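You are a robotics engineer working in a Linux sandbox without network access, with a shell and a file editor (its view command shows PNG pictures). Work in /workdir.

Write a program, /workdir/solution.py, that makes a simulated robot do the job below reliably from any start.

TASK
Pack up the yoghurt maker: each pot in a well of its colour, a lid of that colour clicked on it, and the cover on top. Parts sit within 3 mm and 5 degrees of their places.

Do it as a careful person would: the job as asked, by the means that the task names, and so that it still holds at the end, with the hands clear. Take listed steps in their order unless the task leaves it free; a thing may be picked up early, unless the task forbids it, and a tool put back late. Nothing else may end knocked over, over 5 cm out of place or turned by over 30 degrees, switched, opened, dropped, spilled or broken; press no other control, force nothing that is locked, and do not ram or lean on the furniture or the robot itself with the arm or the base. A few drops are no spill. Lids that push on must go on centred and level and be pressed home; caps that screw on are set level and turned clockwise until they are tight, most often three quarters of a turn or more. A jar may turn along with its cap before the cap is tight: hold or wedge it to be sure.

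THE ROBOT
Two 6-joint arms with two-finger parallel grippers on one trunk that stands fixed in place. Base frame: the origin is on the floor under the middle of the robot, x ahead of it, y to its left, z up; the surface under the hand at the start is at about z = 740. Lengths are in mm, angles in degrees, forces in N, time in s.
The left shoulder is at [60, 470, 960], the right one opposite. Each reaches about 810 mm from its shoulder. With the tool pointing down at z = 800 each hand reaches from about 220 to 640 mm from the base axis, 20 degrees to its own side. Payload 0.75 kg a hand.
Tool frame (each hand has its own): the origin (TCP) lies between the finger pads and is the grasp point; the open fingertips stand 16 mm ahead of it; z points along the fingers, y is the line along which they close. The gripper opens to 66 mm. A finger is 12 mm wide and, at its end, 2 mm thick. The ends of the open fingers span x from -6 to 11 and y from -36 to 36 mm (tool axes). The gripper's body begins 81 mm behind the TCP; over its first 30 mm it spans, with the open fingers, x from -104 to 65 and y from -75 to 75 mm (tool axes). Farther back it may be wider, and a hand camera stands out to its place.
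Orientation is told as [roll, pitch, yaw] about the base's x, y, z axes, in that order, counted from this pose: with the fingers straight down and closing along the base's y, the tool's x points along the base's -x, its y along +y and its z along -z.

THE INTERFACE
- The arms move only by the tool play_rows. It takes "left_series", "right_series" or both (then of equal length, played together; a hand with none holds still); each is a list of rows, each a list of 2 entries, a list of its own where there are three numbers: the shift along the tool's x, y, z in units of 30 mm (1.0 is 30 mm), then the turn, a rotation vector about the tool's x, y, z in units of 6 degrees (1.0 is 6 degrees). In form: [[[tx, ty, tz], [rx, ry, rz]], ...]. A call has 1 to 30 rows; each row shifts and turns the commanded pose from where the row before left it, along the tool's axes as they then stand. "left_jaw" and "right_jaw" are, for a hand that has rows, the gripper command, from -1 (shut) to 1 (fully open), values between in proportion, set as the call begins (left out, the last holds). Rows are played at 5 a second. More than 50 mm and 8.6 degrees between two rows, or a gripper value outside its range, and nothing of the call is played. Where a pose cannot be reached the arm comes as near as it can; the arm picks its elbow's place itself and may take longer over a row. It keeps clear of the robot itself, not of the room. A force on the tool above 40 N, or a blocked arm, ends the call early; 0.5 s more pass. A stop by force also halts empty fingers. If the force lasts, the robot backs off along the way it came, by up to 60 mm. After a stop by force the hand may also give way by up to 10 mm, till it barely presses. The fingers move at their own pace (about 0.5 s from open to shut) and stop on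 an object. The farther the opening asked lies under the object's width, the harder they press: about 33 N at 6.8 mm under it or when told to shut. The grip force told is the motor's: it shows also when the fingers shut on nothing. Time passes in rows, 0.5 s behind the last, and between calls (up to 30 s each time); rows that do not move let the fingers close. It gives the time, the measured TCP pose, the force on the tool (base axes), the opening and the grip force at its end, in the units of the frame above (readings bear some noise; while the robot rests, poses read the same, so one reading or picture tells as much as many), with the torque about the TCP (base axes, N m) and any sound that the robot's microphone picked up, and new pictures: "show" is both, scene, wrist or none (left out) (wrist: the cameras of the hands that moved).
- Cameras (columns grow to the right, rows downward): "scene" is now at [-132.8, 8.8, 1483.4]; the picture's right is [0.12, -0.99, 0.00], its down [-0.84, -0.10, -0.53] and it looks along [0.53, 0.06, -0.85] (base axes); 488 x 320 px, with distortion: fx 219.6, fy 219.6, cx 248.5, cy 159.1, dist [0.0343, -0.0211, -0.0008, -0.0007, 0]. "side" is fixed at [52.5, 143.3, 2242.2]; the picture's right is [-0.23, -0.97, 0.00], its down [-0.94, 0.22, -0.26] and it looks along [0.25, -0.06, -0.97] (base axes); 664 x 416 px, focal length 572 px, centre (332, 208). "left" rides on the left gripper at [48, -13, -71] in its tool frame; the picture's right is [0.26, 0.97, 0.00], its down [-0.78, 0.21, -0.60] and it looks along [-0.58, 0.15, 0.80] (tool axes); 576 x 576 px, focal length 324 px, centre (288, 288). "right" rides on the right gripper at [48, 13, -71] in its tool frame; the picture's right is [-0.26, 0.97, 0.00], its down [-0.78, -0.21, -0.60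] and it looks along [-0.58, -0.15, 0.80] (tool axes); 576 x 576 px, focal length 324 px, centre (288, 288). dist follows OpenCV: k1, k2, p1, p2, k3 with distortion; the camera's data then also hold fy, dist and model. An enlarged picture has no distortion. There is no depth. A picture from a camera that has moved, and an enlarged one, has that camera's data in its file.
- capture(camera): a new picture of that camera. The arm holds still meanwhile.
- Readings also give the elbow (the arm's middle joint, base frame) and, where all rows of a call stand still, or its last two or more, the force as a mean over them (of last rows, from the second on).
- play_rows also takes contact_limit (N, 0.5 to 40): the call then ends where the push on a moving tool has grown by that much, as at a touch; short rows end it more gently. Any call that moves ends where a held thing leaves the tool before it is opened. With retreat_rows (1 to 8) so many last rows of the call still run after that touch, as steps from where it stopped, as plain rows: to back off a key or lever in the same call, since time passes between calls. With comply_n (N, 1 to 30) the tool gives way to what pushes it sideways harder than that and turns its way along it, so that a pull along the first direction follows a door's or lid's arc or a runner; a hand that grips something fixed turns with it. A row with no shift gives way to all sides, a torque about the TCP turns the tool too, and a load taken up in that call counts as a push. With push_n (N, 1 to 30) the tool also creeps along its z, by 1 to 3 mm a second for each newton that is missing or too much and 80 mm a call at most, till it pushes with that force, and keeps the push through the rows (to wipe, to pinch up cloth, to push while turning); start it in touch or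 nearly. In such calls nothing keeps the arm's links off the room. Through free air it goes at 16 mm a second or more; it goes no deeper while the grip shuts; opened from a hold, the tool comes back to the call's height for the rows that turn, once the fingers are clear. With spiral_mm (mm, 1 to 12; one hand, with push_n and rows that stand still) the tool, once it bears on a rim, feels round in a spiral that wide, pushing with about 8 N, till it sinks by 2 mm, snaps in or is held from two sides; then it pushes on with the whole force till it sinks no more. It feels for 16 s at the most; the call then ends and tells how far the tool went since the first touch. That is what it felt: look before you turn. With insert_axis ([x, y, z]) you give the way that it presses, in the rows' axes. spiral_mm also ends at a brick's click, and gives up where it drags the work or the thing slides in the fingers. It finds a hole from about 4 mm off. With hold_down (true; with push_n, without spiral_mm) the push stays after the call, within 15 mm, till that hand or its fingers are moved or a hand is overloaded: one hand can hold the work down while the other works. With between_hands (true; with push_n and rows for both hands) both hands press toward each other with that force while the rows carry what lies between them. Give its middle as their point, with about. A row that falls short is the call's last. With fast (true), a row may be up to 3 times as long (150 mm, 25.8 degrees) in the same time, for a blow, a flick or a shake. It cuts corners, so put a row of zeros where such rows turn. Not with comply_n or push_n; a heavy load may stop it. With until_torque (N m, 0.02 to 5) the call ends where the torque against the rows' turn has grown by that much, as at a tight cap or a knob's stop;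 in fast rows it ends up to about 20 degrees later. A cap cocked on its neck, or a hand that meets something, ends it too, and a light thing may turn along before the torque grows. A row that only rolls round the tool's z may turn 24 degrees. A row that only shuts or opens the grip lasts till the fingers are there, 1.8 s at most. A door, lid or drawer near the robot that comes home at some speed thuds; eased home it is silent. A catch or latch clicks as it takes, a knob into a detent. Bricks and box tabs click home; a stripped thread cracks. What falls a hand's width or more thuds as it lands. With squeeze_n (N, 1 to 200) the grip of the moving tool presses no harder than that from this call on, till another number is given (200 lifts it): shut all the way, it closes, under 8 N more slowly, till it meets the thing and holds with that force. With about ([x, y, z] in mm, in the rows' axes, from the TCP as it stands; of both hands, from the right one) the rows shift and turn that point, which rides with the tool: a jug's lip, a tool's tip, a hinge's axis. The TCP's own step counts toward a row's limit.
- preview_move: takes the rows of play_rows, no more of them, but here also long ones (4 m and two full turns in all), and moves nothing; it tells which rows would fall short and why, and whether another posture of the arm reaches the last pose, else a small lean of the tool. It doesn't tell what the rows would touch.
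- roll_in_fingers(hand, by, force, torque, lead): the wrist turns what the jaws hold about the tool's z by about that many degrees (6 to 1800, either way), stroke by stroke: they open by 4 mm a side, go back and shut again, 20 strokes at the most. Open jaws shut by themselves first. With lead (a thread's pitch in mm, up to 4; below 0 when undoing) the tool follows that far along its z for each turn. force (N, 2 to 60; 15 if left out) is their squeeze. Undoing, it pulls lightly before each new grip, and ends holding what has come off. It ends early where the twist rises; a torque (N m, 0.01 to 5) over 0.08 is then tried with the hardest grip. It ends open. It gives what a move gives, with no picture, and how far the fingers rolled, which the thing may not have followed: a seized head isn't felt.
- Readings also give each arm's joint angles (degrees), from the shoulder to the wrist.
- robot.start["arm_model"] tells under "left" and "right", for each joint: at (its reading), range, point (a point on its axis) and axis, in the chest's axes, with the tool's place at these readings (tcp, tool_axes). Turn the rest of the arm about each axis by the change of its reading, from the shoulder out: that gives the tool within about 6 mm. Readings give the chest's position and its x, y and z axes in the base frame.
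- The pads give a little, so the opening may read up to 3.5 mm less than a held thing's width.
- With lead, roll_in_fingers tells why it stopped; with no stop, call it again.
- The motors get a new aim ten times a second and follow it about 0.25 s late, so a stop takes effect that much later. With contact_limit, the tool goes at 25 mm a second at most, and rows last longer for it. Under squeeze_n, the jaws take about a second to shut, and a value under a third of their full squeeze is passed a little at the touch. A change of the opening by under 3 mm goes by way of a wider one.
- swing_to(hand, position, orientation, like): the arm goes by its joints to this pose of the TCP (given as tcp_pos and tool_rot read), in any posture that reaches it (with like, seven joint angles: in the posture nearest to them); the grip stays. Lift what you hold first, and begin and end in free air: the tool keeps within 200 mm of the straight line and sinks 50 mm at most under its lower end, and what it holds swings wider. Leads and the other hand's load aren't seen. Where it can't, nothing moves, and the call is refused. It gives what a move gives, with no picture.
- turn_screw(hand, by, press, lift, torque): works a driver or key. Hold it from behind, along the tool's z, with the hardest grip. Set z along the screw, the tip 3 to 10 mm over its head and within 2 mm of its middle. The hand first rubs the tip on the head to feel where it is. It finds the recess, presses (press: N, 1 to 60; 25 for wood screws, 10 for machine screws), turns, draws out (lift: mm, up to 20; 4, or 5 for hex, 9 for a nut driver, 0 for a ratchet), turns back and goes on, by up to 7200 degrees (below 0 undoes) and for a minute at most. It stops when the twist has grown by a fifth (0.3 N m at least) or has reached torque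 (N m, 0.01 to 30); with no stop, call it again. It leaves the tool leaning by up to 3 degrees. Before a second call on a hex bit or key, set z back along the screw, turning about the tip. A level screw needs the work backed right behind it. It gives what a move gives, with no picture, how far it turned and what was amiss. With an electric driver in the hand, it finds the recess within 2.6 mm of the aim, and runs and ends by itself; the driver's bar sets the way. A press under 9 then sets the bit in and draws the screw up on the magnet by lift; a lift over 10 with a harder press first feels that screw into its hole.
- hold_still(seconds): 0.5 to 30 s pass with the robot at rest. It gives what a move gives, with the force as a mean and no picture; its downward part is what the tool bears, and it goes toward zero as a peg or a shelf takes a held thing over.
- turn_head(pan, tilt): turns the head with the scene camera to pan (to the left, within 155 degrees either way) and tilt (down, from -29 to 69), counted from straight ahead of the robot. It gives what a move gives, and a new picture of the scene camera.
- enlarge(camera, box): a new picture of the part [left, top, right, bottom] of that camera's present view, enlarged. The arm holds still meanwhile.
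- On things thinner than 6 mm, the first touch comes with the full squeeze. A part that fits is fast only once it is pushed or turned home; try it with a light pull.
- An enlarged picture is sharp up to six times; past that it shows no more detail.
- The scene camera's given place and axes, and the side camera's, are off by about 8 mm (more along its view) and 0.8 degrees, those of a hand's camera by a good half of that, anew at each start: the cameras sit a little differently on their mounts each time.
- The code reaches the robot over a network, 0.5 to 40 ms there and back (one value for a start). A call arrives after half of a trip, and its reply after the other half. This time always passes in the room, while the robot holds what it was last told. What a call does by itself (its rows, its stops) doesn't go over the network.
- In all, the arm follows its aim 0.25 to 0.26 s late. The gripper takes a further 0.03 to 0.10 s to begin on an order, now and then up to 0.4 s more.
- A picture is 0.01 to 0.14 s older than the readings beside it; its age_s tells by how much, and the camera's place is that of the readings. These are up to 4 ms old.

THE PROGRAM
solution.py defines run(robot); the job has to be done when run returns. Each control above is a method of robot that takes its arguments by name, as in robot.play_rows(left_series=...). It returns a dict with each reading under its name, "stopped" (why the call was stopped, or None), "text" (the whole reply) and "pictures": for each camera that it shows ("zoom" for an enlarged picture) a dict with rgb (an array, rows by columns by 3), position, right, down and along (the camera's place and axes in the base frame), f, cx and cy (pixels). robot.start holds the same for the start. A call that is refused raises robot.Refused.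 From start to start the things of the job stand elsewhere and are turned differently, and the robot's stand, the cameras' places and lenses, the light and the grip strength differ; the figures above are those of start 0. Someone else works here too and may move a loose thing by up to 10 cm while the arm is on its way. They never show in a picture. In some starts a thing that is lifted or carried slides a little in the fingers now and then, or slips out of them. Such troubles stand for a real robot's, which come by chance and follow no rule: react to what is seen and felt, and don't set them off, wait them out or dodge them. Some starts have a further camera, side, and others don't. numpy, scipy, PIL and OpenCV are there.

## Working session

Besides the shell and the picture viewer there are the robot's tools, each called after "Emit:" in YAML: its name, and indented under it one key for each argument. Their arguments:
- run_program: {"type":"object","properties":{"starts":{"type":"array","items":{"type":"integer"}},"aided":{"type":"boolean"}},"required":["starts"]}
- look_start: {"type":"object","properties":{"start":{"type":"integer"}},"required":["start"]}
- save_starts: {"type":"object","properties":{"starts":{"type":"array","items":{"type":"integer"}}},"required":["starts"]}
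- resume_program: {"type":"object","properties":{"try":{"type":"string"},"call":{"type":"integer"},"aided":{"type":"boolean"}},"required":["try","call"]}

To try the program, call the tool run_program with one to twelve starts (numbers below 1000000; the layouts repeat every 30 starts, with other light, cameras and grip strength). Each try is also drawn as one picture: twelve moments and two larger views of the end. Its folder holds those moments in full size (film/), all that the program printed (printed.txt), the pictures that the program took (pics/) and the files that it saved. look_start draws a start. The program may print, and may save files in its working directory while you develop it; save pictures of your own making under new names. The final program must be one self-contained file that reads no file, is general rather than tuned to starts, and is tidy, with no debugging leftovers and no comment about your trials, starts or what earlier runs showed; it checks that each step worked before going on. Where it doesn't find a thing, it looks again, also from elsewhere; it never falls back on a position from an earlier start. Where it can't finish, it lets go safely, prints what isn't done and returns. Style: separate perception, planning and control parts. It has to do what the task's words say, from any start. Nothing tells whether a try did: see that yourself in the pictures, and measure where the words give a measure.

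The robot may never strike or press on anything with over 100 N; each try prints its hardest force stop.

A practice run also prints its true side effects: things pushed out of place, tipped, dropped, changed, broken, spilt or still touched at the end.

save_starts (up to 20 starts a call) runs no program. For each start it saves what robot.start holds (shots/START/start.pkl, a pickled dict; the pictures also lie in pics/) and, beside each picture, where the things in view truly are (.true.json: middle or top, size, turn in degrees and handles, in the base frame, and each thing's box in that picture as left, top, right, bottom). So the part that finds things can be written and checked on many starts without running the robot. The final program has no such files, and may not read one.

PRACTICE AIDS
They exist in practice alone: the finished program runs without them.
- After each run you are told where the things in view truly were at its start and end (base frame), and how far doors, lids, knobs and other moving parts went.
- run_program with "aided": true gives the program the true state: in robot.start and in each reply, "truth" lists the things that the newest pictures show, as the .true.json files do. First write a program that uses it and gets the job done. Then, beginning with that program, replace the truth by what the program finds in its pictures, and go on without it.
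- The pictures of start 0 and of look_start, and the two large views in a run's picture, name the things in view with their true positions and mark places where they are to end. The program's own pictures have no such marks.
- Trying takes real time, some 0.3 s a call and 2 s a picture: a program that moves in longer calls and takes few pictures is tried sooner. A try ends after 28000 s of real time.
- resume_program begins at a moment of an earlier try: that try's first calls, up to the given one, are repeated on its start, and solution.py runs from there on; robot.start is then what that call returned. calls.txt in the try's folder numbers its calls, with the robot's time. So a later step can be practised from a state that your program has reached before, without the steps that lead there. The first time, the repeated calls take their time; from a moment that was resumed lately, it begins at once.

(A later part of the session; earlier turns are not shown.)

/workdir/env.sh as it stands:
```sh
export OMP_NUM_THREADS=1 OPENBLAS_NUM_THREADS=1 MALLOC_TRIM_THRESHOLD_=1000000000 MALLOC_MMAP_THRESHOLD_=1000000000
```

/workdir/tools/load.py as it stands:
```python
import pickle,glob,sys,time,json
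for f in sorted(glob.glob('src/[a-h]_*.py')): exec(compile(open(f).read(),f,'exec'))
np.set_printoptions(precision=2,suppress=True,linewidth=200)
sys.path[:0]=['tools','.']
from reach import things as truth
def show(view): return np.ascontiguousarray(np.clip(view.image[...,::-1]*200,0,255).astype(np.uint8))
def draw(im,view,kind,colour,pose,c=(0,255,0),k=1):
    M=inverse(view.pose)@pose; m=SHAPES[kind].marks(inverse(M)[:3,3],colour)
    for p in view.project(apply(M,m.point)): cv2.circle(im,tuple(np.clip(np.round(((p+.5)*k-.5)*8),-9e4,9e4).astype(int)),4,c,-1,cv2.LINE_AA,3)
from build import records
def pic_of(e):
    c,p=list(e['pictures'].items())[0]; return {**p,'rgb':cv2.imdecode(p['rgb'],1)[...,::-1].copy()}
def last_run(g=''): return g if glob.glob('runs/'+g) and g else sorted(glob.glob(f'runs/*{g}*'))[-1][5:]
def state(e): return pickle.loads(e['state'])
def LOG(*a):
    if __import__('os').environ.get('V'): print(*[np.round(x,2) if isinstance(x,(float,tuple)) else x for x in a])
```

```bash
cd /workdir && cat src/g_handle.py src/h_job.py src/i_run.txt src/z_dev.py; cat sc5.py; cat D
```

```text
# ======================================================================================
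# Control: taking parts and setting them down
# ======================================================================================

CLICK_FORCES = (14, 22)
PUSHING_FORCE, PUSHING_GAP = 24, 20.0
SEATING_TRIES = 3
# The cover's way in: its lean toward one corner, that corner's distance inside the rim's, and its height.
COVER_STEPS = ((2.8, 6, 13), (2.8, 6, 3), (2.8, -4, 1), (1.4, -4, -0.5), (0, -3, -1), (0, 0, -1))


class Handler:
    """The skills of the hands. Each checks its outcome and raises Setback if that is wrong."""

    def __init__(self, world, planner, watcher):
        self.world, self.planner, self.watcher = world, planner, watcher

    def take(self, arm, thing, grip, insist):
        """Picks a thing up, unless a closer look calls for another plan; tells whether it did.

        Told to insist, it keeps to the grip as long as that is possible at all.
        """
        gap, rise = GRASP_GAP[thing.kind], CLEAR_OF[thing.kind]
        self.watcher.park(but=arm)
        arm.travel(flight(arm, self.planner.lookout(arm, withdrawn(thing.pose @ grip, rise))))
        for close in (False, True):
            planned = thing.pose
            if thing not in self.watcher.look(arm, thing) and (thing.lost or not close):
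                self.world.vacate(thing)
                raise Setback(f"the {thing} is not where it was")
            grip = regripped(thing, planned, grip)
            tool = thing.pose @ grip
            change = inverse(planned) @ thing.pose
            outdated = not insist and (norm(change[:3, 3]) > 30 or tilt_of(change) > 15)
            if outdated or self.planner.strain(arm, thing, thing.pose, grip[None], gap)[0] >= IMPOSSIBLE:
                return False
            if not close:
                arm.set_jaw(gap)
                arm.glide(withdrawn(tool, rise), CARRYING)
        arm.settle(withdrawn(tool, rise), 4)
        arm.glide(tool)
        arm.settle(tool, 4)
        arm.set_jaw(0)
        LOG("  gap", arm.gap, arm.miss(tool), thing.pose[:3, 3], tilt_of(thing.pose))
        if not arm.holds(thing):
            raise Setback(f"the fingers missed the {thing}")
        arm.load, arm.grip, thing.held = thing, inverse(squared(thing.kind, inverse(arm.tool) @ thing.pose)), True
        return True

    def approach(self, arm, goal, heights, seating=True):
        """Carries the load to above its place and lowers it by stages, looking in between.

        goal() tells where the load belongs by the latest look; that pose is given back.
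        """
        load, turned = arm.load, self.planner.setting_down(arm, goal())
        if turned is None:
            raise Setback(f"there is no way to set the {load} down there")
        arm.travel(self.planner.carriage(arm, shifted(turned @ arm.grip, heights[0] * UP)))
        for height in heights[1:]:
            self.watcher.look(arm, *[self.world.base] * seating)
            turned = nearest_turn(load.kind, goal(), load.pose)
            tool = shifted(turned @ arm.grip, height * UP)
            if seating and not arm.load_seen:
                raise Setback(f"the {load} is not where the hand took it")
            if seating and (self.world.base.lost or norm(arm.miss(tool)[:2]) > 35):
                raise Setback("the base is not where it was")
            arm.glide(tool)
        _n = CALLS()  # LOG
        arm.settle(tool)
        LOG("  settled", CALLS() - _n, arm.miss(tool))
        return turned

    def let_go(self, arm):
        """Opens the fingers, draws back and looks; tells whether it saw what was left."""
        thing, above = arm.load, withdrawn(arm.tool, CLEAR_OF[arm.load.kind])
        self.world.place(thing, arm.tool @ inverse(arm.grip), 3)
        arm.set_jaw(RELEASE_GAP[thing.kind])
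        arm.load, thing.held = None, False
        arm.glide(above)
        arm.set_jaw(OPEN_GAP)
        arm.glide(self.planner.lookout(arm, above), CARRYING)
        return thing in self.watcher.look(arm, thing)

    def put_down(self, arm, spot):
        goal = self.approach(arm, lambda: spot, (22, 8), seating=False)
        arm.glide(goal @ arm.grip, CREEPING, free=False)
        arm.press(4)
        self.let_go(arm)

    def set_aside(self, arm):
        """Puts the load on a free spot; failing that, lowers it where it is."""
        load = arm.load
        load.pose = arm.tool @ inverse(arm.grip)
        for rotation in (np.eye(3), load.pose[:3, :3] @ rot(2, -heading_of(load.pose[:3, 0]))):
            for spot in self.planner.spots(load, load.pose):
                goal = resting(load.kind, rotation @ spot[:3, :3], spot[:3, 3])
                if self.planner.setting_down(arm, goal) is not None:
                    return self.put_down(arm, goal)
        drop = (load.points[:, 2] - self.world.relief(load.points, 0, load)).min()
        arm.glide(shifted(arm.tool, -drop * UP), free=False)
        return self.let_go(arm)

    def pack(self, arm, well):
        """Seats the load in the base, trying again where it catches."""
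        thing = arm.load
        seat = {"pot": self.seat_pot, "lid": self.seat_lid, "cover": self.seat_cover}[thing.kind]
        if not any(seat(arm, well) for _ in range(SEATING_TRIES)):
            raise Setback(f"the {thing} does not go into its place")
        attitude = arm.tool[:3, :3]
        if thing.kind == "lid":
            arm.grip = inverse(nearest_turn("lid", self.world.mouth(well), thing.pose)) @ arm.tool
        thing.packed = thing.kind != "lid" or arm.heard_snap
        seen = self.let_go(arm) or thing.kind == "lid" or self.watcher.inspect(thing)
        if thing.kind == "lid" and not thing.packed:
            self.push_home(arm, thing, well, attitude)
        LOG("  left", pose_to_twist(inverse(self.world.seat(thing.kind, well)) @ thing.pose), seen and self.world.sits(thing, well))
        if not (seen and thing.packed and self.world.sits(thing, well)):
            thing.lose()
            raise Setback(f"the {thing} does not sit in its place")

    def seat_pot(self, arm, well):
        depth = RING_Z - WELL_FLOOR_Z
        tool = self.approach(arm, lambda: self.world.seat("pot", well), (depth + 34, depth + 14, depth + 5)) @ arm.grip
        arm.glide(shifted(tool, (depth - 10) * UP), CREEPING, free=False)
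        LOG("  enter", arm.miss(tool))
        if arm.miss(tool)[2] > depth - 5:
            arm.press(4)
        if arm.miss(tool)[2] > depth - 5:
            return False
        arm.glide(shifted(tool, -UP), 6, free=False)
        if arm.miss(tool)[2] > 3:
            arm.press(6)
        LOG("  floor", arm.miss(tool))
        return arm.miss(tool)[2] < depth / 2

    def seat_lid(self, arm, well):
        tool = self.approach(arm, lambda: self.world.mouth(well), (40, 22, 14)) @ arm.grip
        arm.heard_snap = False
        arm.glide(shifted(tool, 2 * UP), CREEPING, free=False)
        LOG("  enter", arm.miss(tool))
        for force in CLICK_FORCES:
            if arm.miss(tool)[2] > 7:
                arm.press(4)
            if arm.miss(tool)[2] > 7:
                return False
            try:
                arm.press(force)
            except Setback:
                if not arm.heard_snap:
                    raise
            LOG("  pressed", force, arm.miss(tool), arm.heard_snap)
            if arm.heard_snap:
                return True
        return arm.miss(tool)[2] < 4

    def push_home(self, arm, lid, well, attitude):
        """Presses with the fingertips on the middle of a lid that did not click in the grip."""
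        seat = self.world.mouth(well)
        tip = min(np.array(finger_section(0, 0)) * [1, 0, 1], key=lambda corner: (attitude @ corner)[2])
        tool = frame(attitude, top_of("lid", seat) - attitude @ tip)
        arm.set_jaw(PUSHING_GAP)
        arm.glide(shifted(tool, 14 * UP))
        arm.settle(shifted(tool, 14 * UP), 4)
        arm.glide(tool, CREEPING, free=False)
        arm.press(PUSHING_FORCE)
        LOG("  pushed", arm.miss(tool), arm.heard_snap)
        if arm.heard_snap or arm.miss(tool)[2] < 2.5:
            self.world.place(lid, seat, 1)
            lid.packed = True
        arm.glide(shifted(tool, 25 * UP))
        arm.set_jaw(OPEN_GAP)

    def seat_cover(self, arm, _):
        """Feels how high the rim is, dips the far corner inside it, slides that home, and lets the cover down level."""
        goal = self.approach(arm, lambda: self.world.seat("cover"), (70, 40, 20))
        far = np.copysign(1, (goal[:3, 3] - arm.kinematics.shoulder) @ goal[:3, :2])

        def tool(lean, inside, height):
            pose, corner = goal @ frame(position=[*(-inside * far), height]), COVER_SIZE * [*far, 0] / 2
            return swung(pose, rot(0, -lean * far[1]) @ rot(1, lean * far[0]), corner) @ arm.grip

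        arm.settle(tool(0, 7, RIM_HEIGHT + 6), 3)
        arm.glide(tool(0, 7, RIM_HEIGHT - 3), CREEPING, free=False)
        deck = arm.press(8) - RIM_HEIGHT
        LOG("  rim", pose_to_twist(inverse(goal) @ arm.tool @ inverse(arm.grip)), deck - goal[2, 3])
        if abs(deck - goal[2, 3]) > 5:
            return False
        goal = shifted(goal, (deck - goal[2, 3]) * UP)
        for lean, inside, height in COVER_STEPS:
            arm.glide(tool(lean, inside, height), CREEPING, free=inside > 0)
            if inside > 0:
                arm.settle(tool(lean, inside, height), 3)
            LOG("    step", apply(inverse(goal) @ arm.tool @ inverse(arm.grip), COVER_SIZE * [*far, 0] / 2) * [*far, 1] - COVER_SIZE * [0.5, 0.5, 0])
        height = arm.press(8) - deck
        LOG("  cover", pose_to_twist(inverse(goal) @ arm.tool @ inverse(arm.grip)), height)
        return abs(height) < RIM_HEIGHT / 4

    def take_stock(self, arm):
        """After a setback: notes a load that is gone, and takes an empty hand out of the way."""
        load = arm.load
        arm.unflip()
        if load and arm.gap > 4:
            return
        if load:
            place = (arm.tool @ inverse(arm.grip))[:3, 3]
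            load.pose = frame(position=[*place[:2], self.world.relief(place, 0, load)])
            load.lose()
            arm.load = None
        if arm.gap < 4:
            arm.travel(flight(arm, shifted(arm.tool, 30 * UP)))
        arm.set_jaw(OPEN_GAP)
        if arm.tool[2, 3] < SAFE_Z:
            arm.glide(withdrawn(arm.tool, 45))


# ======================================================================================
# The job
# ======================================================================================

MOST_STEPS, MOST_SETBACKS_IN_A_ROW = 70, 8


class Job:
    """Pots first, then lids, then the cover; after a setback it takes stock and goes on."""

    def __init__(self, robot):
        self.arms = [Arm(robot, side) for side in ("left", "right")]
        self.world = World()
        self.planner = Planner(self.world, self.arms)
        self.watcher = Watcher(robot, self.world, self.planner, self.arms)
        self.handler = Handler(self.world, self.planner, self.watcher)
        self.upset = False
        self.not_found = 0
        self.plans_dropped = 0  # in a row

    def tidy(self):
        """Leaves both hands empty and free to move."""
        for arm in self.arms:
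            if self.upset:
                self.handler.take_stock(arm)
            if arm.load:
                self.handler.set_aside(arm)
        self.upset = False

    def step(self):
        """Does the next thing toward the goal."""
        world, watcher = self.world, self.watcher
        self.tidy()
        if watcher.scene_mount is None:
            watcher.begin()
            LOG(len(world.things), "things")
        if world.lacking > self.not_found:
            watcher.search()
        self.not_found = world.lacking
        if world.stage() == "cover":
            watcher.inspect(*(thing for thing in world.things if thing.clicked))
        move = self.planner.next_move()
        if move.cost >= IMPOSSIBLE:
            self.not_found = 0
            for thing in world.things:
                if thing.kind == world.stage() and not thing.packed:
                    thing.lose()
            raise Setback(f"no {world.stage()} is in sight and in reach")
        LOG("MOVE", move.arm.side, str(move.thing), move.well, move.spot is not None and (move.spot[:3, 3], tilt_of(move.spot)), move.cost, np.degrees(np.arctan2(-move.grip[2, 0], -move.grip[2, 2])))
        self.carry_out(move)

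    def carry_out(self, move):
        planned = move.thing.pose @ move.grip
        if not self.handler.take(move.arm, move.thing, move.grip, insist=self.plans_dropped > 1):
            self.plans_dropped += 1
            if self.plans_dropped > 1:
                self.planner.mishaps[move.arm].append(planned)
            return
        self.plans_dropped = 0
        if move.spot is None:
            self.handler.pack(move.arm, move.well)
        else:
            self.handler.put_down(move.arm, move.spot)

    def attempt(self, action):
        """Tells whether an action went through."""
        try:
            action()
            return True
        except Exception as setback:
            print(f"Setback: {setback}.")
            LOG("SETBACK", setback if isinstance(setback, Setback) else _tb.format_exc())
            self.upset = True
            for arm in self.arms:
                self.planner.mishaps[arm].append(arm.tool)
            return False

    def progress(self):
        return sum(thing.packed for thing in self.world.things)

    def work(self):
        setbacks = best = 0
        for _ in range(MOST_STEPS):
            setbacks += not self.attempt(self.step)
            if self.progress() > best:
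                setbacks, best = 0, self.progress()
            if setbacks >= MOST_SETBACKS_IN_A_ROW or not self.undone():
                break
        for action in (self.tidy, self.watcher.park):
            any(self.attempt(action) for _ in range(3))
        LOG("END", self.undone())

    def undone(self):
        """What is still to do, in words."""
        if self.world.base is None:
            return ["everything, as the base was not found"]
        return [kind if well is None else f"{COLOURS[WELL_COLOURS[well]]} {kind}"
                for kind in SEAT_Z for well in self.world.open_wells(kind)]


def run(robot):
    job = Job(robot)
    job.work()
    undone = job.undone()
    print(f"Not done: {', '.join(undone)}." if undone else "The yoghurt maker is packed.")
from itertools import islice
import pickle as _pk, time as _time, base64 as _b64, traceback as _tb
np.set_printoptions(precision=2, suppress=True, linewidth=220)
_N = [0]; _LOGF = []; _REC = []
def CALLS(): return _N[0]
def LOG(*a):
    def f(x):
        if isinstance(x, (float, np.floating)): return '%.2f' % x
        if isinstance(x, tuple): return '(' + ' '.join(f(y) for y in x) + ')'
        return str(x)
    with open('log.txt', 'a') as h: h.write('%3d ' % _N[0] + ' '.join(f(x) for x in a) + '\n')
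class _Spy:
    def __init__(s, r): s._r = r; s.start = r.start; s.Refused = r.Refused
    def __getattr__(s, k):
        fn = getattr(s._r, k)
        def call(**kw):
            _N[0] += 1; r = fn(**kw)
            e = {a: b for a, b in r.items() if a != 'pictures'}; e['n'] = _N[0]; e['call'] = k; e['kw'] = kw; e['pictures'] = {}
            for c, p in r.get('pictures', {}).items():
                e['pictures'][c] = {**p, 'rgb': cv2.imencode('.jpg', p['rgb'][..., ::-1], [cv2.IMWRITE_JPEG_QUALITY, 97, cv2.IMWRITE_JPEG_SAMPLING_FACTOR, cv2.IMWRITE_JPEG_SAMPLING_FACTOR_444])[1]}
            if _JOB: e['state'] = dump(_JOB[0])
            with open('rec.pkl', 'ab') as h: _pk.dump(e, h)
            return r
        return call
_JOB = []
def dump(j):
    w = j.world
    return _pk.dumps(dict(base=w.base and vars(w.base), things=[vars(t) for t in w.things], boards=[(p, tuple(b)) for p, b in w.boards], table=w.table, scene=j.watcher.scene_mount,
        arms=[dict(command=a.command, way=a.way, offsets=a.offsets, mount=a.mount, grip=a.grip, load=None if a.load is None else w.things.index(a.load), reading=a.reading, gap=a.gap) for a in j.arms]))
def restore(j, d):
    d = _pk.loads(d); w = j.world; T = lambda t: Thing(**{k: v for k, v in t.items() if k in Thing.__dataclass_fields__}); w.base = d['base'] and T(d['base']); w.things = [T(t) for t in d['things']]; w.boards = [(p, Box(*b)) for p, b in d['boards']]; w.table = d['table']; j.watcher.scene_mount = d['scene']
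    for a, e in zip(j.arms, d['arms']):
        vars(a).update(e); a.load = None if e['load'] is None else w.things[e['load']]
def make_job(robot):
    robot = _Spy(robot)
    if RESUME:
        n, start, state = _pk.loads(_b64.b64decode(RESUME)); _N[0] = n; robot.start = start
        start.setdefault('text', '')
        for p in start['pictures'].values(): p['rgb'] = np.zeros((2, 2, 3))
    j = Job(robot); _JOB.append(j)
    if RESUME: restore(j, state)
    return j
DROP_KIND, DROPS, LEAST_HEIGHT = 'lid', 3, 55
def run(robot):
    global MOST_SETBACKS_IN_A_ROW
    MOST_SETBACKS_IN_A_ROW = 5
    j=make_job(robot); w=j.world; rng=np.random.default_rng(int(robot.start['left_tcp_pos'][0]*10)); travel=Arm.travel
    when=set(rng.choice(6,DROPS,replace=False).tolist())
    def dropping(arm,legs):
        n=sum(t.packed and t.kind==DROP_KIND for t in w.things)
        if arm.load and arm.load.kind==DROP_KIND and n in when:
            feet=(arm.kinematics.forward(legs[1])@inverse(arm.grip))[:,:3,3]; high=np.where(feet[:,2]>740+LEAST_HEIGHT)[0]; high=high[high>1]
            if len(high):
                when.discard(n); k=rng.choice(high); arm.follow([legs[0],legs[1][:k+1]],CARRYING); arm.set_jaw(OPEN_GAP)
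                LOG('DROPPED',str(arm.load),feet[k]); arm.follow(flight(arm,shifted(arm.tool,45*UP)),FAST); arm.set_jaw(0); raise Setback('staged drop')
        travel(arm,legs)
    Arm.travel=dropping
    j.undone=lambda: w.base is None or w.open_wells(DROP_KIND)
    try: j.work()
    except Exception: LOG(_tb.format_exc()); print('CRASH')
#!/bin/bash
for r in /workdir/runs/$1_*; do echo == ${r##*/}; grep "DROPPED\|SETBACK\|END\|MOVE\|SHOVE\|look [1-9]" $r/log.txt | grep -v "staged drop" | awk '/DROPPED/{k=2;l=2} /MOVE/{if(k-->0)print; next} /look/{if(l-->0)print; next} {print}' | cut -c1-150; done
```

```bash
cd /workdir && ./D 044; cat tools/v2.py; ls runs/044_start16 runs/044_start16/film
```

```text
== 044_start11
224 DROPPED yellow lid [428.42 291.07 854.51]
231   look 2.2s 2 LOST yellow lid
233   look 1.6s 5 LOST yellow lid
241 MOVE left yellow lid 0 False 3.60 -0.00
243 SETBACK the yellow lid is not where it was
247 MOVE left yellow lid 0 False 3.28 7.00
255 SETBACK the fingers missed the yellow lid
295 SETBACK the left arm was stopped: stopped in row 9 (left hand): the force on the tool passed its limit at 40 N (the readings are from after the st
339 DROPPED red lid [485.99 298.3  855.61]
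346 MOVE left yellow lid 4 False 4.20 7.00
348 SETBACK the yellow lid is not where it was
352 MOVE left yellow lid 4 False 4.50 7.00
362 SETBACK the fingers missed the yellow lid
368 SETBACK the yellow lid is not where it was
372   look 1.8s 4
376 SETBACK the yellow lid is not where it was
379 END [1, 2, 3, 4, 5]
== 044_start13
131 SETBACK the blue pot is not where it was
204 SETBACK the yellow pot does not sit in its place
282 DROPPED yellow lid [487.83 -24.37 854.23]
290 MOVE left yellow lid 0 False 5.12 20.00
312 MOVE left red lid 1 False 2.81 7.00
342 DROPPED blue lid [398.24  28.12 854.27]
349 MOVE left blue lid 3 False 5.39 7.00
357 SETBACK the fingers missed the blue lid
360 MOVE left blue lid 3 False 6.00 20.00
368 SETBACK the fingers missed the blue lid
382 SETBACK the blue lid is not where the hand took it
392 SETBACK the blue lid is not where it was
395 END [2, 3, 4, 5]
== 044_start14
252 DROPPED red lid [495.1  169.41 854.98]
259 MOVE left red lid 1 False 3.63 7.00
279 MOVE left blue lid 3 False 3.35 7.00
288 DROPPED blue lid [394.07  23.98 855.11]
295 MOVE right blue lid 3 False 3.90 15.00
319 MOVE left blue lid None ([390.   357.25 776.5 ] 90.00) 17.16 150.00
380 DROPPED yellow lid [524.45 104.   860.74]
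387 MOVE left yellow lid 4 False 4.43 20.00
410 MOVE right red lid 5 False 9.36 40.00
435 END []
== 044_start15
268 DROPPED yellow lid [586.77 113.36 853.91]
275 MOVE left yellow lid 0 False 4.35 20.00
298 MOVE left red lid 1 False 3.23 15.00
308 DROPPED red lid [570.91 236.19 856.41]
315   look 2.2s 2 red lid [-30.9  49.2  17.3] tilt 12
315 MOVE left red lid 1 False 5.01 15.00
322 SETBACK the left hand has come down on something
325 MOVE left red lid 1 False 5.82 15.00
328 SETBACK the red lid is not where it was
340 SETBACK the fingers missed the red lid
352 SETBACK the fingers missed the red lid
356 END [1, 2, 3, 4, 5]
== 044_start16
228 DROPPED blue lid [558.44 215.98 855.05]
235 MOVE left blue lid 2 False 2.76 7.00
247 SETBACK the blue lid is not where the hand took it
264 MOVE left blue lid 2 False 1.78 7.00
311 DROPPED red lid [381.31 385.05 824.94]
318 MOVE left red lid 5 False 2.83 -0.00
323 MOVE left red lid 5 False 2.79 15.00
379 DROPPED red lid [481.86 121.45 810.2 ]
386 MOVE left red lid 1 False 3.87 -0.00
410 MOVE left yellow lid 4 False 1.78 -0.00
479 END []
== 044_start17
265 DROPPED yellow lid [484.53 -42.93 854.45]
273 MOVE left yellow lid 0 False 4.82 20.00
300 MOVE left red lid 1 False 3.33 7.00
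342 DROPPED blue lid [375.29  33.4  854.2 ]
349 MOVE right blue lid 3 False 4.10 -20.00
374 MOVE right yellow lid None ([ 495.13 -205.13  776.5 ] 90.00) 11.89 -135.00
384 DROPPED yellow lid [ 504.62 -160.02  795.84]
391 MOVE right yellow lid None ([ 494.87 -194.87  776.5 ] 90.00) 11.90 140.00
413 MOVE right yellow lid 4 False 9.42 -40.00
477 SETBACK no lid is in sight and in reach
481 SETBACK no lid is in sight and in reach
485 SETBACK no lid is in sight and in reach
489 SETBACK no lid is in sight and in reach
493 SETBACK no lid is in sight and in reach
496 END [2]
"""v2.py run:n ...: pictures with the map before (magenta) and after (green)"""
exec(open('tools/v.py').read().split("if __name__")[0])
ims=[]
for a in sys.argv[1:]:
    g,n=a.split(':'); n=int(n); run=last_run(g); R={e['n']:e for e in records(run)}
    j,arm,v=scene(run,R,n); j0=restored(run,R[n]); im=show(v)
    for jj,c in ((j0,(255,0,255)),(j,(0,255,0))):
        for t in [jj.world.base,*jj.world.things]:
            if apply(inverse(v.pose),t.pose[:3,3])[2]>30 and not t.lost: draw(im,v,t.kind,t.colour,t.pose,c)
    cv2.putText(im,a,(5,20),0,.7,(255,255,0),2); ims.append(im)
while len(ims)%3 and len(ims)>3: ims.append(ims[0]*0)
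cv2.imwrite('views/a.png',np.vstack([np.hstack(ims[i:i+3]) for i in range(0,len(ims),3)]))
runs/044_start16:
calls.txt
film
film.png
log.txt
pics
printed.txt
rec.pkl
solution.py

runs/044_start16/film:
00_0s.png
01_34s.png
02_62s.png
03_100s.png
04_142s.png
05_201s.png
06_250s.png
07_351s.png
08_485s.png
09_632s.png
10_703s.png
11_795s.png
```

```bash
cd /workdir && . ./env.sh && sed -n '/^228/,/^290/p' runs/044_start16/log.txt | cut -c1-200; echo; sed -n '/^342/,$p' runs/044_start13/log.txt | cut -c1-200; echo; sed -n '/^308/,$p' runs/044_start15/log.txt | cut -c1-200; cat tools/v.py
```

```text
228 DROPPED blue lid [558.44 215.98 855.05]
230 SETBACK staged drop
235   look 0.1s 2 blue lid [-10.5  13.9 -14. ]
235 MOVE left blue lid 2 False 2.76 7.00
237   look 0.1s 2 blue lid [ 4.8 -2.1 -6.4] tilt 6
240   look 0.1s 2 blue lid [ 3.4  0.2 -8.7] tilt 7
243   gap 53.20 [1.63 0.15 0.28] [554.55 225.12 802.03] 7.37
245   in hand [ -0.38 -19.83  -0.07   4.    -1.08   1.01] (0.69 0.44) 53.20
245   look 0.1s 1 base [ 0.4 -0.6  0.3]
247   in hand [-0.02 -1.67  0.    0.74 -0.62 -0.94] (0.83 0.36) 52.40
247   look 0.0s 1 base [-0.2  0.5  0.5]
247 SETBACK the blue lid is not where the hand took it
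249   in hand [ 0.02 -0.42 -0.   -0.28  0.03  0.47] (0.85 0.10) 51.40
249   look 0.0s 0
255   settled 5 [-0.67  0.92  1.6 ]
263   look 0.1s 1 UNSEEN blue lid
264 MOVE left blue lid 2 False 1.78 7.00
266   look 0.2s 1 blue lid [72.6 67.7 -7.4] tilt 12
266 MOVE left blue lid 2 False 2.49 -0.00
268   look 0.0s 1 blue lid [ 1.   1.5 -1. ]
271   look 0.0s 1 blue lid [0.3 0.1 0.1]
275   gap 55.90 [-0.68 -0.5  -0.93] [290.72 631.55 746.51] 0.02
277   in hand [ 0.14  0.43  0.   -0.07  0.24 -0.3 ] (0.77 0.83) 55.90
277   look 0.1s 1 base [ 0.2 -0.4 -0.1]
279   in hand [ 0.09  0.25  0.   -0.03  0.03  0.04] (0.76 0.86) 55.90
279   look 0.1s 1 base [ 0.2  0.1 -0.2]
281   settled 1 [-0.64  0.4  -0.91]
282   enter [ 2.97 -1.48 10.03]
286   pressed 14 [-0.66  0.54 -5.25] False
288   pressed 22 [ -1.83   1.6  -11.9 ] False
293   look 0.1s 3 blue lid [ -9.5   6.7 -22.7] tilt 174
298   pushed [ -0.66  -0.96 -14.11] False
300   left [ 0.    0.    0.   -0.48  0.31 -0.  ] True
300 MOVE left red lid 5 False 1.72 -0.00
302   look 0.1s 3 red lid [-0.5 -1.7  2.1]
305   look 0.0s 1 red lid [ 0.2 -0.4 -0.1]
309   gap 55.90 [-0.64 -1.56 -1.62] [331.16 444.89 747.14] 0.02
311 DROPPED red lid [381.31 385.05 824.94]
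313 SETBACK staged drop
318   look 0.1s 3
318 MOVE left red lid 5 False 2.83 -0.00
320   look 0.1s 3 red lid [-0.   0.4 -0.1]
323   look 0.1s 2 red lid [ 0.2 -1.9 -0.2] tilt 11
323 MOVE left red lid 5 False 2.79 15.00
325   look 0.1s 3 red lid [-0.3  0.3  0.3] tilt 11
328   look 0.1s 2 red lid [ 0.1 -0.6 -0.1] tilt 13
332   gap 56.10 [ 0.16 -0.57 -1.42] [381.21 381.1  746.05] 12.56
334   in hand [ 0.14 -0.22  0.    0.91  0.26 -0.29] (0.81 0.90) 56.10
334   look 0.1s 1 base [-0.8 -0.6  0.1]
336   in hand [ 0.06  0.11  0.   -0.06 -0.03  0.05] (0.81 0.87) 56.10
336   look 0.1s 1 base [-0.2 -0.3  0.1]
339   settled 2 [ 0.91  0.01 -1.01]
340   enter [ 1.3  -0.38  4.82]
342   pressed 14 [ 0.68  0.13 -1.2 ] True
347   look 0.1s 2 red lid [ 0.4  0.4 -0.1]
347   left [  0.    -0.   157.32  -0.65   0.24  -0.  ] True
347 MOVE right red lid None ([410. -30. 748.] 0.00) 7.86 -0.00
350   look 0.1s 1 red lid [-0.4  1.4  0.4]
353   look 0.0s 1 red lid [ 0.3  0.5 -0.9]
355   gap 56.20 [-0.92 -0.18 -1.81] [ 372.78 -287.41  739.2 ] 0.01
357   in hand [-0.11 -0.35 -0.    0.54 -0.21  0.35] (0.79 1.00) 56.20
357   look 0.1s 0
360   settled 2 [-0.17  0.98 -0.78]
368   look 0.1s 3 red lid [-0.4 -0.5 -0.4]
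368 MOVE left red lid 1 False 2.19 15.00
371   look 0.1s 1 red lid [-1.2 -1.7  0.4]
374   look 0.0s 1 red lid [-0.1  0.1  0.3]
377   gap 55.60 [ 0.8  -1.08  0.75] [408.66 -31.1  748.72] 0.03
379 DROPPED red lid [481.86 121.45 810.2 ]
381 SETBACK staged drop
386   look 0.1s 3 red lid [-10.1  -2.7  -1.1] tilt 11
386 MOVE left red lid 1 False 3.87 -0.00
388   look 0.1s 3 red lid [-0.7 -0.8  2.4] tilt 14
391   look 0.1s 2 red lid [-1.5  2.1 -1.1]
395   gap 55.70 [-0.97  0.59 -0.4 ] [466.98 123.09 740.12] 0.01
397   in hand [-0.16  0.68 -0.   -1.45  0.23  0.17] (0.81 0.94) 55.70
397   look 0.0s 1 base [ 0.  -0.6  0.5]
399   in hand [-0.11 -0.05 -0.   -0.02 -0.02  0.03] (0.82 0.93) 55.70
399   look 0.0s 1 base [ 0.2 -0.3 -0. ]
402   settled 2 [-0.21  0.57 -0.96]
403   enter [-0.28  0.54  6.11]
405   pressed 14 [-1.63  0.99 -0.28] True
410   look 0.1s 2 red lid [-0.1  0.3  0.4]
410   left [ -0.    -0.   135.5   -0.64   0.62  -0.  ] True
410 MOVE left yellow lid 4 False 1.78 -0.00
412   look 0.0s 1 yellow lid [-0.5 -0.3 -3.1] tilt 7
415   look 0.0s 1 yellow lid [-0.1  0.8  3.6]
419   gap 56.00 [-1.04  0.03  0.2 ] [303.17  21.34 749.19] 0.03
421   in hand [-0.01  0.3  -0.   -0.46  0.16  0.35] (0.76 0.97) 56.00
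421   look 0.0s 1 base [-0.3 -0.3  0.2]
423   in hand [-0.04 -0.21 -0.    0.03 -0.03 -0.09] (0.79 0.92) 56.00
423   look 0.0s 1 base [ 0.1  0.2 -0.1]
425   settled 1 [-0.14  0.1   0.9 ]
426   enter [ 1.66 -1.62  6.24]
428   pressed 14 [-0.15 -0.84 -0.69] True
433   look 0.1s 2 yellow lid [ 0.  -0.1 -0.1]
433   left [  0.    -0.   163.45  -0.68  -0.43   0.  ] True
433 MOVE left yellow lid 0 False 3.27 15.00
435   look 0.0s 1 yellow lid [-1.1 -1.7  0.5]
438   look 0.0s 1 yellow lid [ 0.2 -0.1  0.2]
441   gap 55.60 [-0.43  1.05  0.53] [303.91 329.45 739.88] 0.03
443   in hand [ 0.07  0.35  0.   -0.67  0.23  0.12] (0.82 0.94) 55.60
443   look 0.0s 1 base [ 0.1  0.1 -0.1]
445   in hand [-0.05  0.04 -0.   -0.09 -0.06  0.19] (0.81 0.93) 55.60
445   look 0.1s 1 base [-0.2 -0.1 -0. ]
448   settled 2 [-0.8   0.06 -1.18]
449   enter [ 0.51 -0.6   1.94]
451   pressed 14 [-0.45  0.6   0.32] True
456   look 0.1s 3 yellow lid [-0.2  0.  -0.2]
456   left [ -0.    -0.   139.74  -0.08   0.56  -0.  ] True
456 MOVE left blue lid 3 False 3.35 -10.00
458   look 0.0s 1 blue lid [ 0.7 -1.3 -2.1] tilt 12
461   look 0.0s 1 blue lid [-0.1 -0.1 -0.2] tilt 11
465   gap 55.70 [ 2.04 -1.1  -1.71] [534.64 104.84 745.46] 10.91
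467   in hand [ 0.17 -0.82  0.   -0.19  0.17  1.39] (0.83 0.86) 55.70
467   look 0.0s 1 base [ 0.6  0.2 -0.1]
469   in hand [ 1.19 -0.05 -0.11 -0.04  0.17 -0.13] (0.82 0.91) 55.70
469   look 0.0s 1 base [-0.1 -0.2 -0.1]
470   settled 0 [ 0.12 -0.1   1.43]
471   enter [ 0.51 -0.1   3.86]
473   pressed 14 [-0.6   0.64 -0.13] True
478   look 0.1s 2 blue lid [ 0.  0. -0.]
478   left [ -0.     0.   158.62  -0.66  -0.27   0.  ] True
479 END []

342 DROPPED blue lid [398.24  28.12 854.27]
344 SETBACK staged drop
349   look 0.2s 4 blue lid [25.6 -9.6 23.8]
349 MOVE left blue lid 3 False 5.39 7.00
351   look 0.1s 4 blue lid [ 6.3 -2.2 -9.5] tilt 8
354   look 0.2s 4 blue lid [ 1.9  0.1 -3.6] tilt 5
357   gap 53.10 [-0.24  0.76 -0.24] [429.39  17.6  805.07] 4.57
357 SETBACK the fingers missed the blue lid
360 MOVE left blue lid 3 False 6.00 20.00
362   look 0.2s 4 blue lid [-1.   3.8 -3.5] tilt 7
365   look 0.1s 1 blue lid [-0.2 -1.7 -0.1]
368   gap 52.40 [0.89 0.   2.07] [428.6   20.68 801.39] 0.01
368 SETBACK the fingers missed the blue lid
371 MOVE left blue lid 3 False 6.41 7.00
373   look 0.1s 4 blue lid [ 1.8 -0.5  4.4] tilt 5
376   look 0.2s 2 UNSEEN blue lid
380   gap 53.20 [ 0.65  1.7  -0.38] [428.92  19.44 805.77] 4.60
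382   in hand [  0.94 -20.96   0.17   1.53   0.03  -0.9 ] (0.73 0.49) 53.00
382   look 0.1s 2 base [-0.1  0.6  0.2]
382 SETBACK the blue lid is not where the hand took it
388   look 0.2s 4 blue lid [-14.8  13.8 -27.5] tilt 172
389 MOVE right blue lid None ([ 485.13 -255.13  776.5 ] 90.00) 13.33 -135.00
392   look 0.1s 1 UNSEEN blue lid
392 SETBACK the blue lid is not where it was
395 END [2, 3, 4, 5]

308 DROPPED red lid [570.91 236.19 856.41]
310 SETBACK staged drop
315   look 2.2s 2 red lid [-30.9  49.2  17.3] tilt 12
315 MOVE left red lid 1 False 5.01 15.00
317   look 0.1s 3 red lid [11.8  9.2 -6.2]
320   look 0.1s 2 red lid [ 0.4  4.7 -7.6] tilt 6
322 SETBACK the left hand has come down on something
325 MOVE left red lid 1 False 5.82 15.00
328   look 0.1s 1 UNSEEN red lid
328 SETBACK the red lid is not where it was
332   look 0.1s 2 red lid [-15.7  -5.6  11.2] tilt 9
332 MOVE left red lid 1 False 5.10 15.00
334   look 0.1s 2 red lid [-5.7  0.5  1.2]
337   look 0.1s 2 red lid [ 3.3  1.3 -7.6]
340   gap 52.60 [ 2.6  -0.12  1.09] [531.52 299.07 803.01] 0.00
340 SETBACK the fingers missed the red lid
343 MOVE left red lid 1 False 5.91 15.00
345   look 0.1s 2 red lid [-0.2  0.5  4.2] tilt 4
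348   look 0.1s 2 red lid [ 2.1 -0.9 -5.7] tilt 4
352   gap 51.90 [-0.92  1.33 -0.82] [532.55 298.84 801.54] 3.57
352 SETBACK the fingers missed the red lid
356 END [1, 2, 3, 4, 5]
"""v.py glob n1 n2 ...: pictures of these calls with the map (state after) drawn in"""
exec(open('tools/load.py').read())
def restored(run,e):
    s=state(e); st=pickle.load(open(f"shots/{int(run.split('start')[1].split('_')[0])%30}/start.pkl",'rb'))
    class R: start=st
    j=Job(R); ns={}; L=LOG; exec(open('src/z_dev.py').read(),globals()); globals()['LOG']=L; restore(j,e['state']); return j
def scene(run,R,n,after=1):
    j=restored(run,R[n+after] if n+after in R else R[n]); e=R[n]; c=list(e['pictures'])[0]
    arm=j.arms[(c if c!='zoom' else e['kw']['camera'])=='right']
    if e['call']=='play_rows': arm._read(e)
    return j,arm,View(pic_of(e),arm.tool@arm.mount)
if __name__=='__main__' and sys.argv[0].endswith('v.py'):
    run=last_run(sys.argv[1]); R={e['n']:e for e in records(run)}; ims=[]
    for n in map(int,sys.argv[2:]):
        j,arm,v=scene(run,R,n); im=show(v)
        for t in [j.world.base,*j.world.things]:
            if apply(inverse(v.pose),t.pose[:3,3])[2]>30: draw(im,v,t.kind,t.colour,t.pose,(0,0,255) if t.lost else (0,255,0))
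        cv2.putText(im,str(n),(5,20),0,.7,(255,255,0),2); ims.append(im)
    while len(ims)%3 and len(ims)>3: ims.append(ims[0]*0)
    cv2.imwrite('views/a.png',np.vstack([np.hstack(ims[i:i+3]) for i in range(0,len(ims),3)]))
```

```bash
cd /workdir && . ./env.sh && python tools/v2.py 044_start16:235 044_start16:237 044_start16:240 044_start16:245 044_start16:247 044_start16:263
```

```text
(no output)
```

View /workdir/views/a.png

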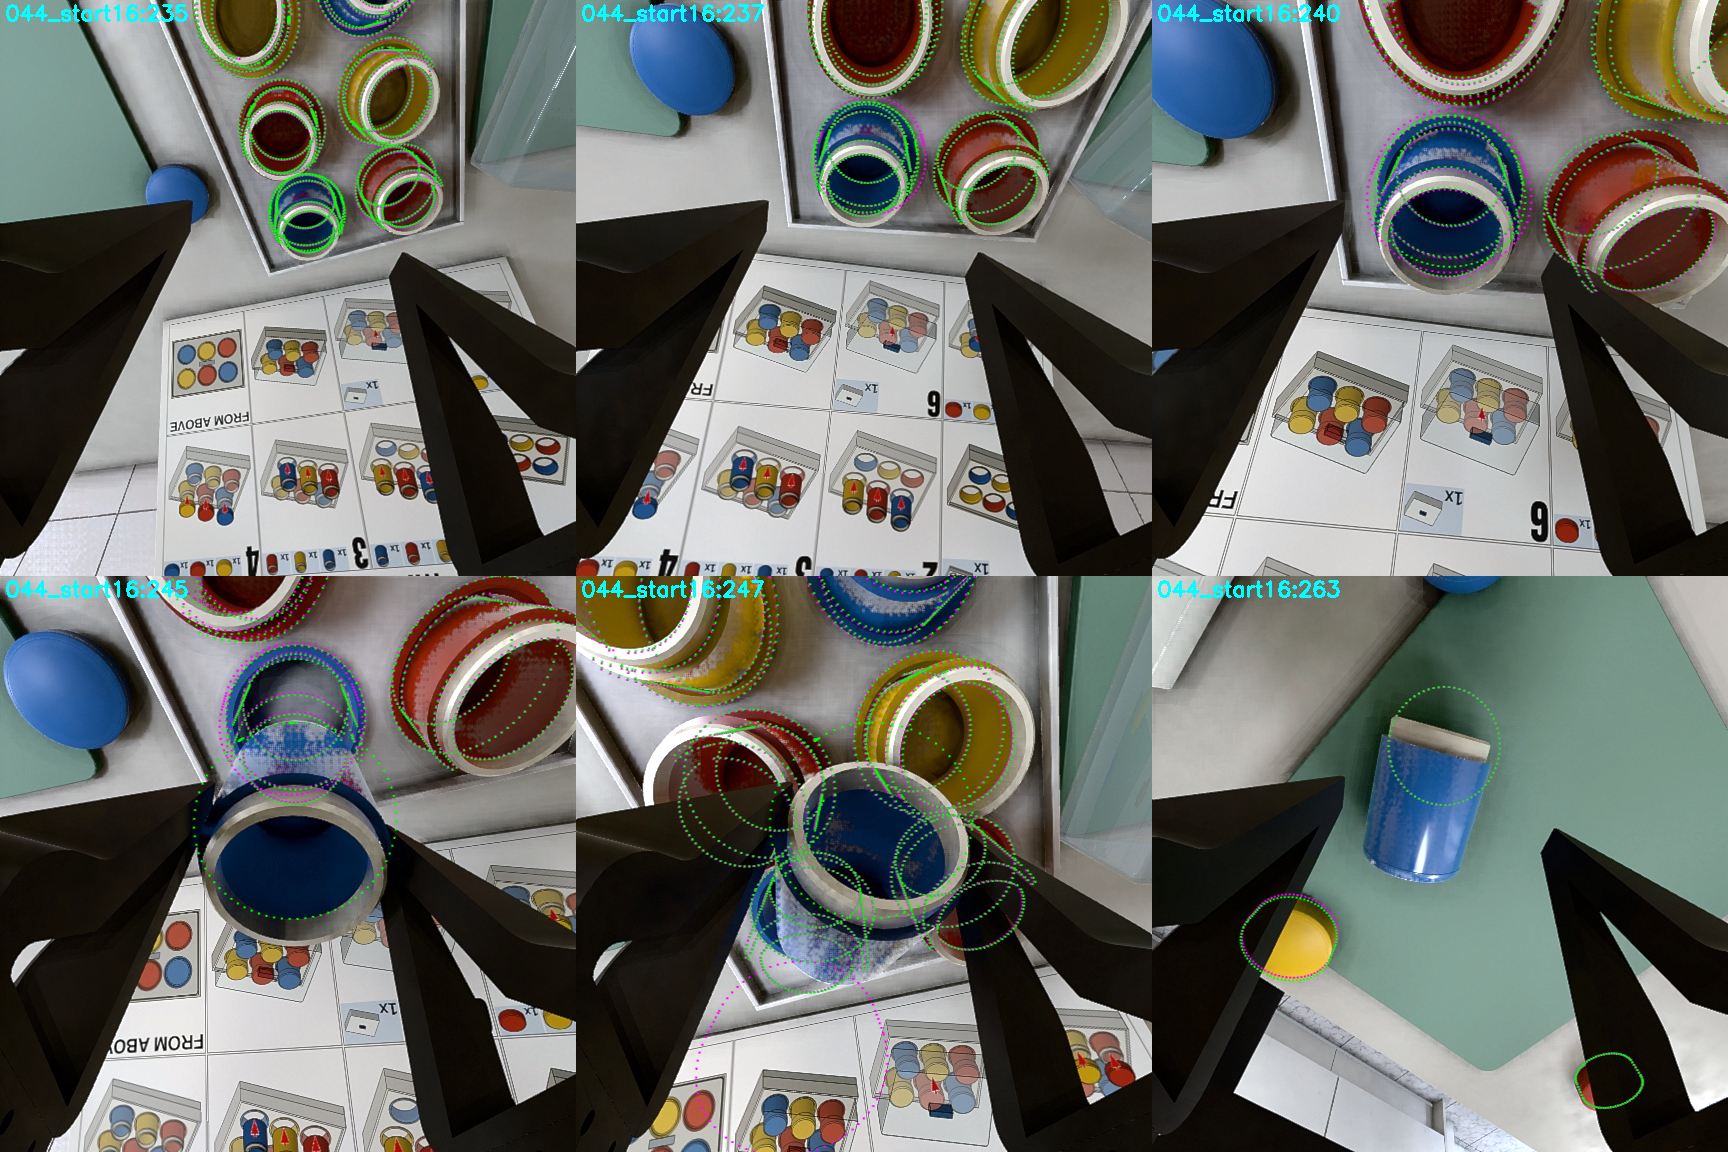

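```bash
cd /workdir && . ./env.sh && python tools/v2.py 044_start13:349 044_start15:315 044_start15:332 044_start11:241 044_start11:247 044_start17:480; sed -n '/^224/,/^300/p' runs/044_start11/log.txt | cut -c1-160 | head -50
```

```text
224 DROPPED yellow lid [428.42 291.07 854.51]
226 SETBACK staged drop
231   look 2.2s 2 LOST yellow lid
233   look 1.6s 5 LOST yellow lid
241   survey [] 0
241 MOVE left yellow lid 0 False 3.60 -0.00
243   look 0.1s 3 UNSEEN yellow lid
243 SETBACK the yellow lid is not where it was
247   look 2.4s 3 yellow lid [-26.8 -36.4 -15.4] tilt 5
247 MOVE left yellow lid 0 False 3.28 7.00
249   look 0.1s 3 yellow lid [-5.7  2.1 -6.4]
252   look 0.1s 3 yellow lid [ 1.1  1.4 -4.7]
255   gap 52.20 [ 0.75  0.62 -0.15] [408.05 231.75 803.77] 0.01
255 SETBACK the fingers missed the yellow lid
258 MOVE left yellow lid 0 False 3.39 -0.00
260   look 0.1s 2 yellow lid [-1.  -2.1 -0.3] tilt 9
263   look 0.1s 2 yellow lid [ 0.3  2.7 -3.2] tilt 14
263 MOVE left yellow lid 0 False 6.40 -10.00
265   look 0.1s 2 yellow lid [3.  0.6 3.5] tilt 14
268   look 0.1s 2 yellow lid [ 0.2 -1.2 -7.8] tilt 15
268 MOVE left yellow lid 0 False 2.31 15.00
270   look 0.1s 2 yellow lid [0.1 0.2 0.3]
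273   look 0.0s 2 yellow lid [ 0.   0.1 -0. ]
276   gap 55.80 [ 0.93 -0.57 -0.78] [410.3  -34.84 749.2 ] 0.03
278   in hand [ 0.28 -1.18  0.    1.2   0.12  0.06] (0.81 0.99) 55.80
278   look 0.1s 1 base [ 0.3 -0.1  0. ]
280   in hand [ 0.19  0.29  0.   -0.13 -0.02  0.06] (0.82 0.94) 55.80
280   look 0.0s 1 base [-0.1 -0.2  0.1]
281   settled 0 [-0.33  0.12 -0.17]
282   enter [ 3.39 -3.17  6.6 ]
284   pressed 14 [ 2.1  -1.74  3.22] False
286   pressed 22 [ 2.07 -1.75  3.21] False
291   look 0.1s 3 yellow lid [ 3.1 -2.4  3.6] tilt 9
295 SETBACK the left arm was stopped: stopped in row 9 (left hand): the force on the tool passed its limit at 40 N (the readings are from after the stop); the c
298 MOVE left yellow lid 0 False 2.52 7.00
300   look 0.1s 2 yellow lid [-2.6  2.  -4.2]Traceback (most recent call last):
  File "/workdir/tools/v2.py", line 6, in <module>
    j,arm,v=scene(run,R,n); j0=restored(run,R[n]); im=show(v)
            ~~~~~^^^^^^^^^
  File "<string>", line 8, in scene
IndexError: list index out of range
```

View /workdir/views/a.png

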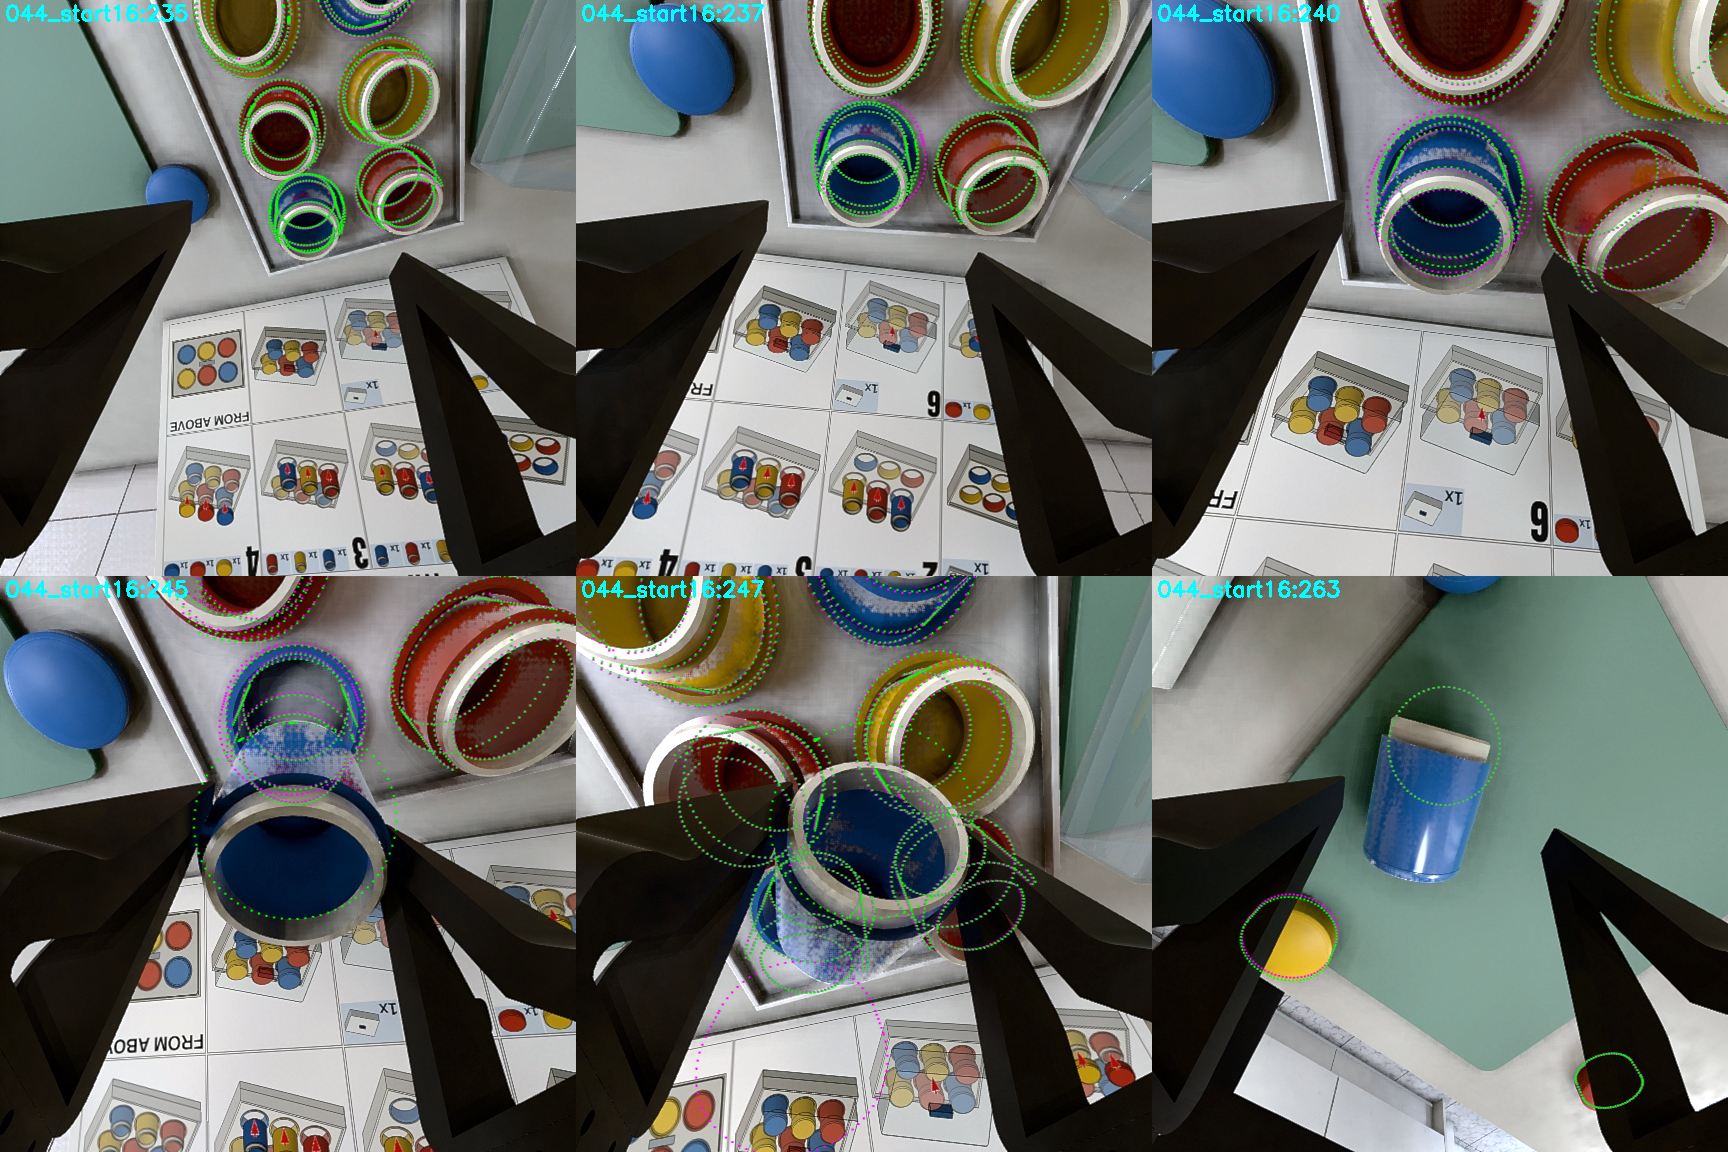

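```bash
cd /workdir && . ./env.sh && sed -n '/^470/,$p' runs/044_start17/log.txt | cut -c1-160 | head; grep -n " look" runs/044_start17/log.txt | tail -3; python tools/v2.py 044_start13:349 044_start15:315 044_start15:332 044_start11:233 044_start11:247 044_start17:481 && echo ok
```

```text
470   enter [ 0.75 -0.94  6.23]
472   pressed 14 [ 0.21 -0.15 -0.45] True
477   look 0.1s 3 red lid [ 0.4  0.3 -0.3]
477   left [ 0.   -0.   48.66  0.21  0.38  0.  ] True
477 SETBACK no lid is in sight and in reach
481   look 0.1s 2
481 SETBACK no lid is in sight and in reach
485   look 0.1s 2
485 SETBACK no lid is in sight and in reach
489   look 0.1s 2
218:485   look 0.1s 2
220:489   look 0.1s 2
222:493   look 0.1s 2
ok
```

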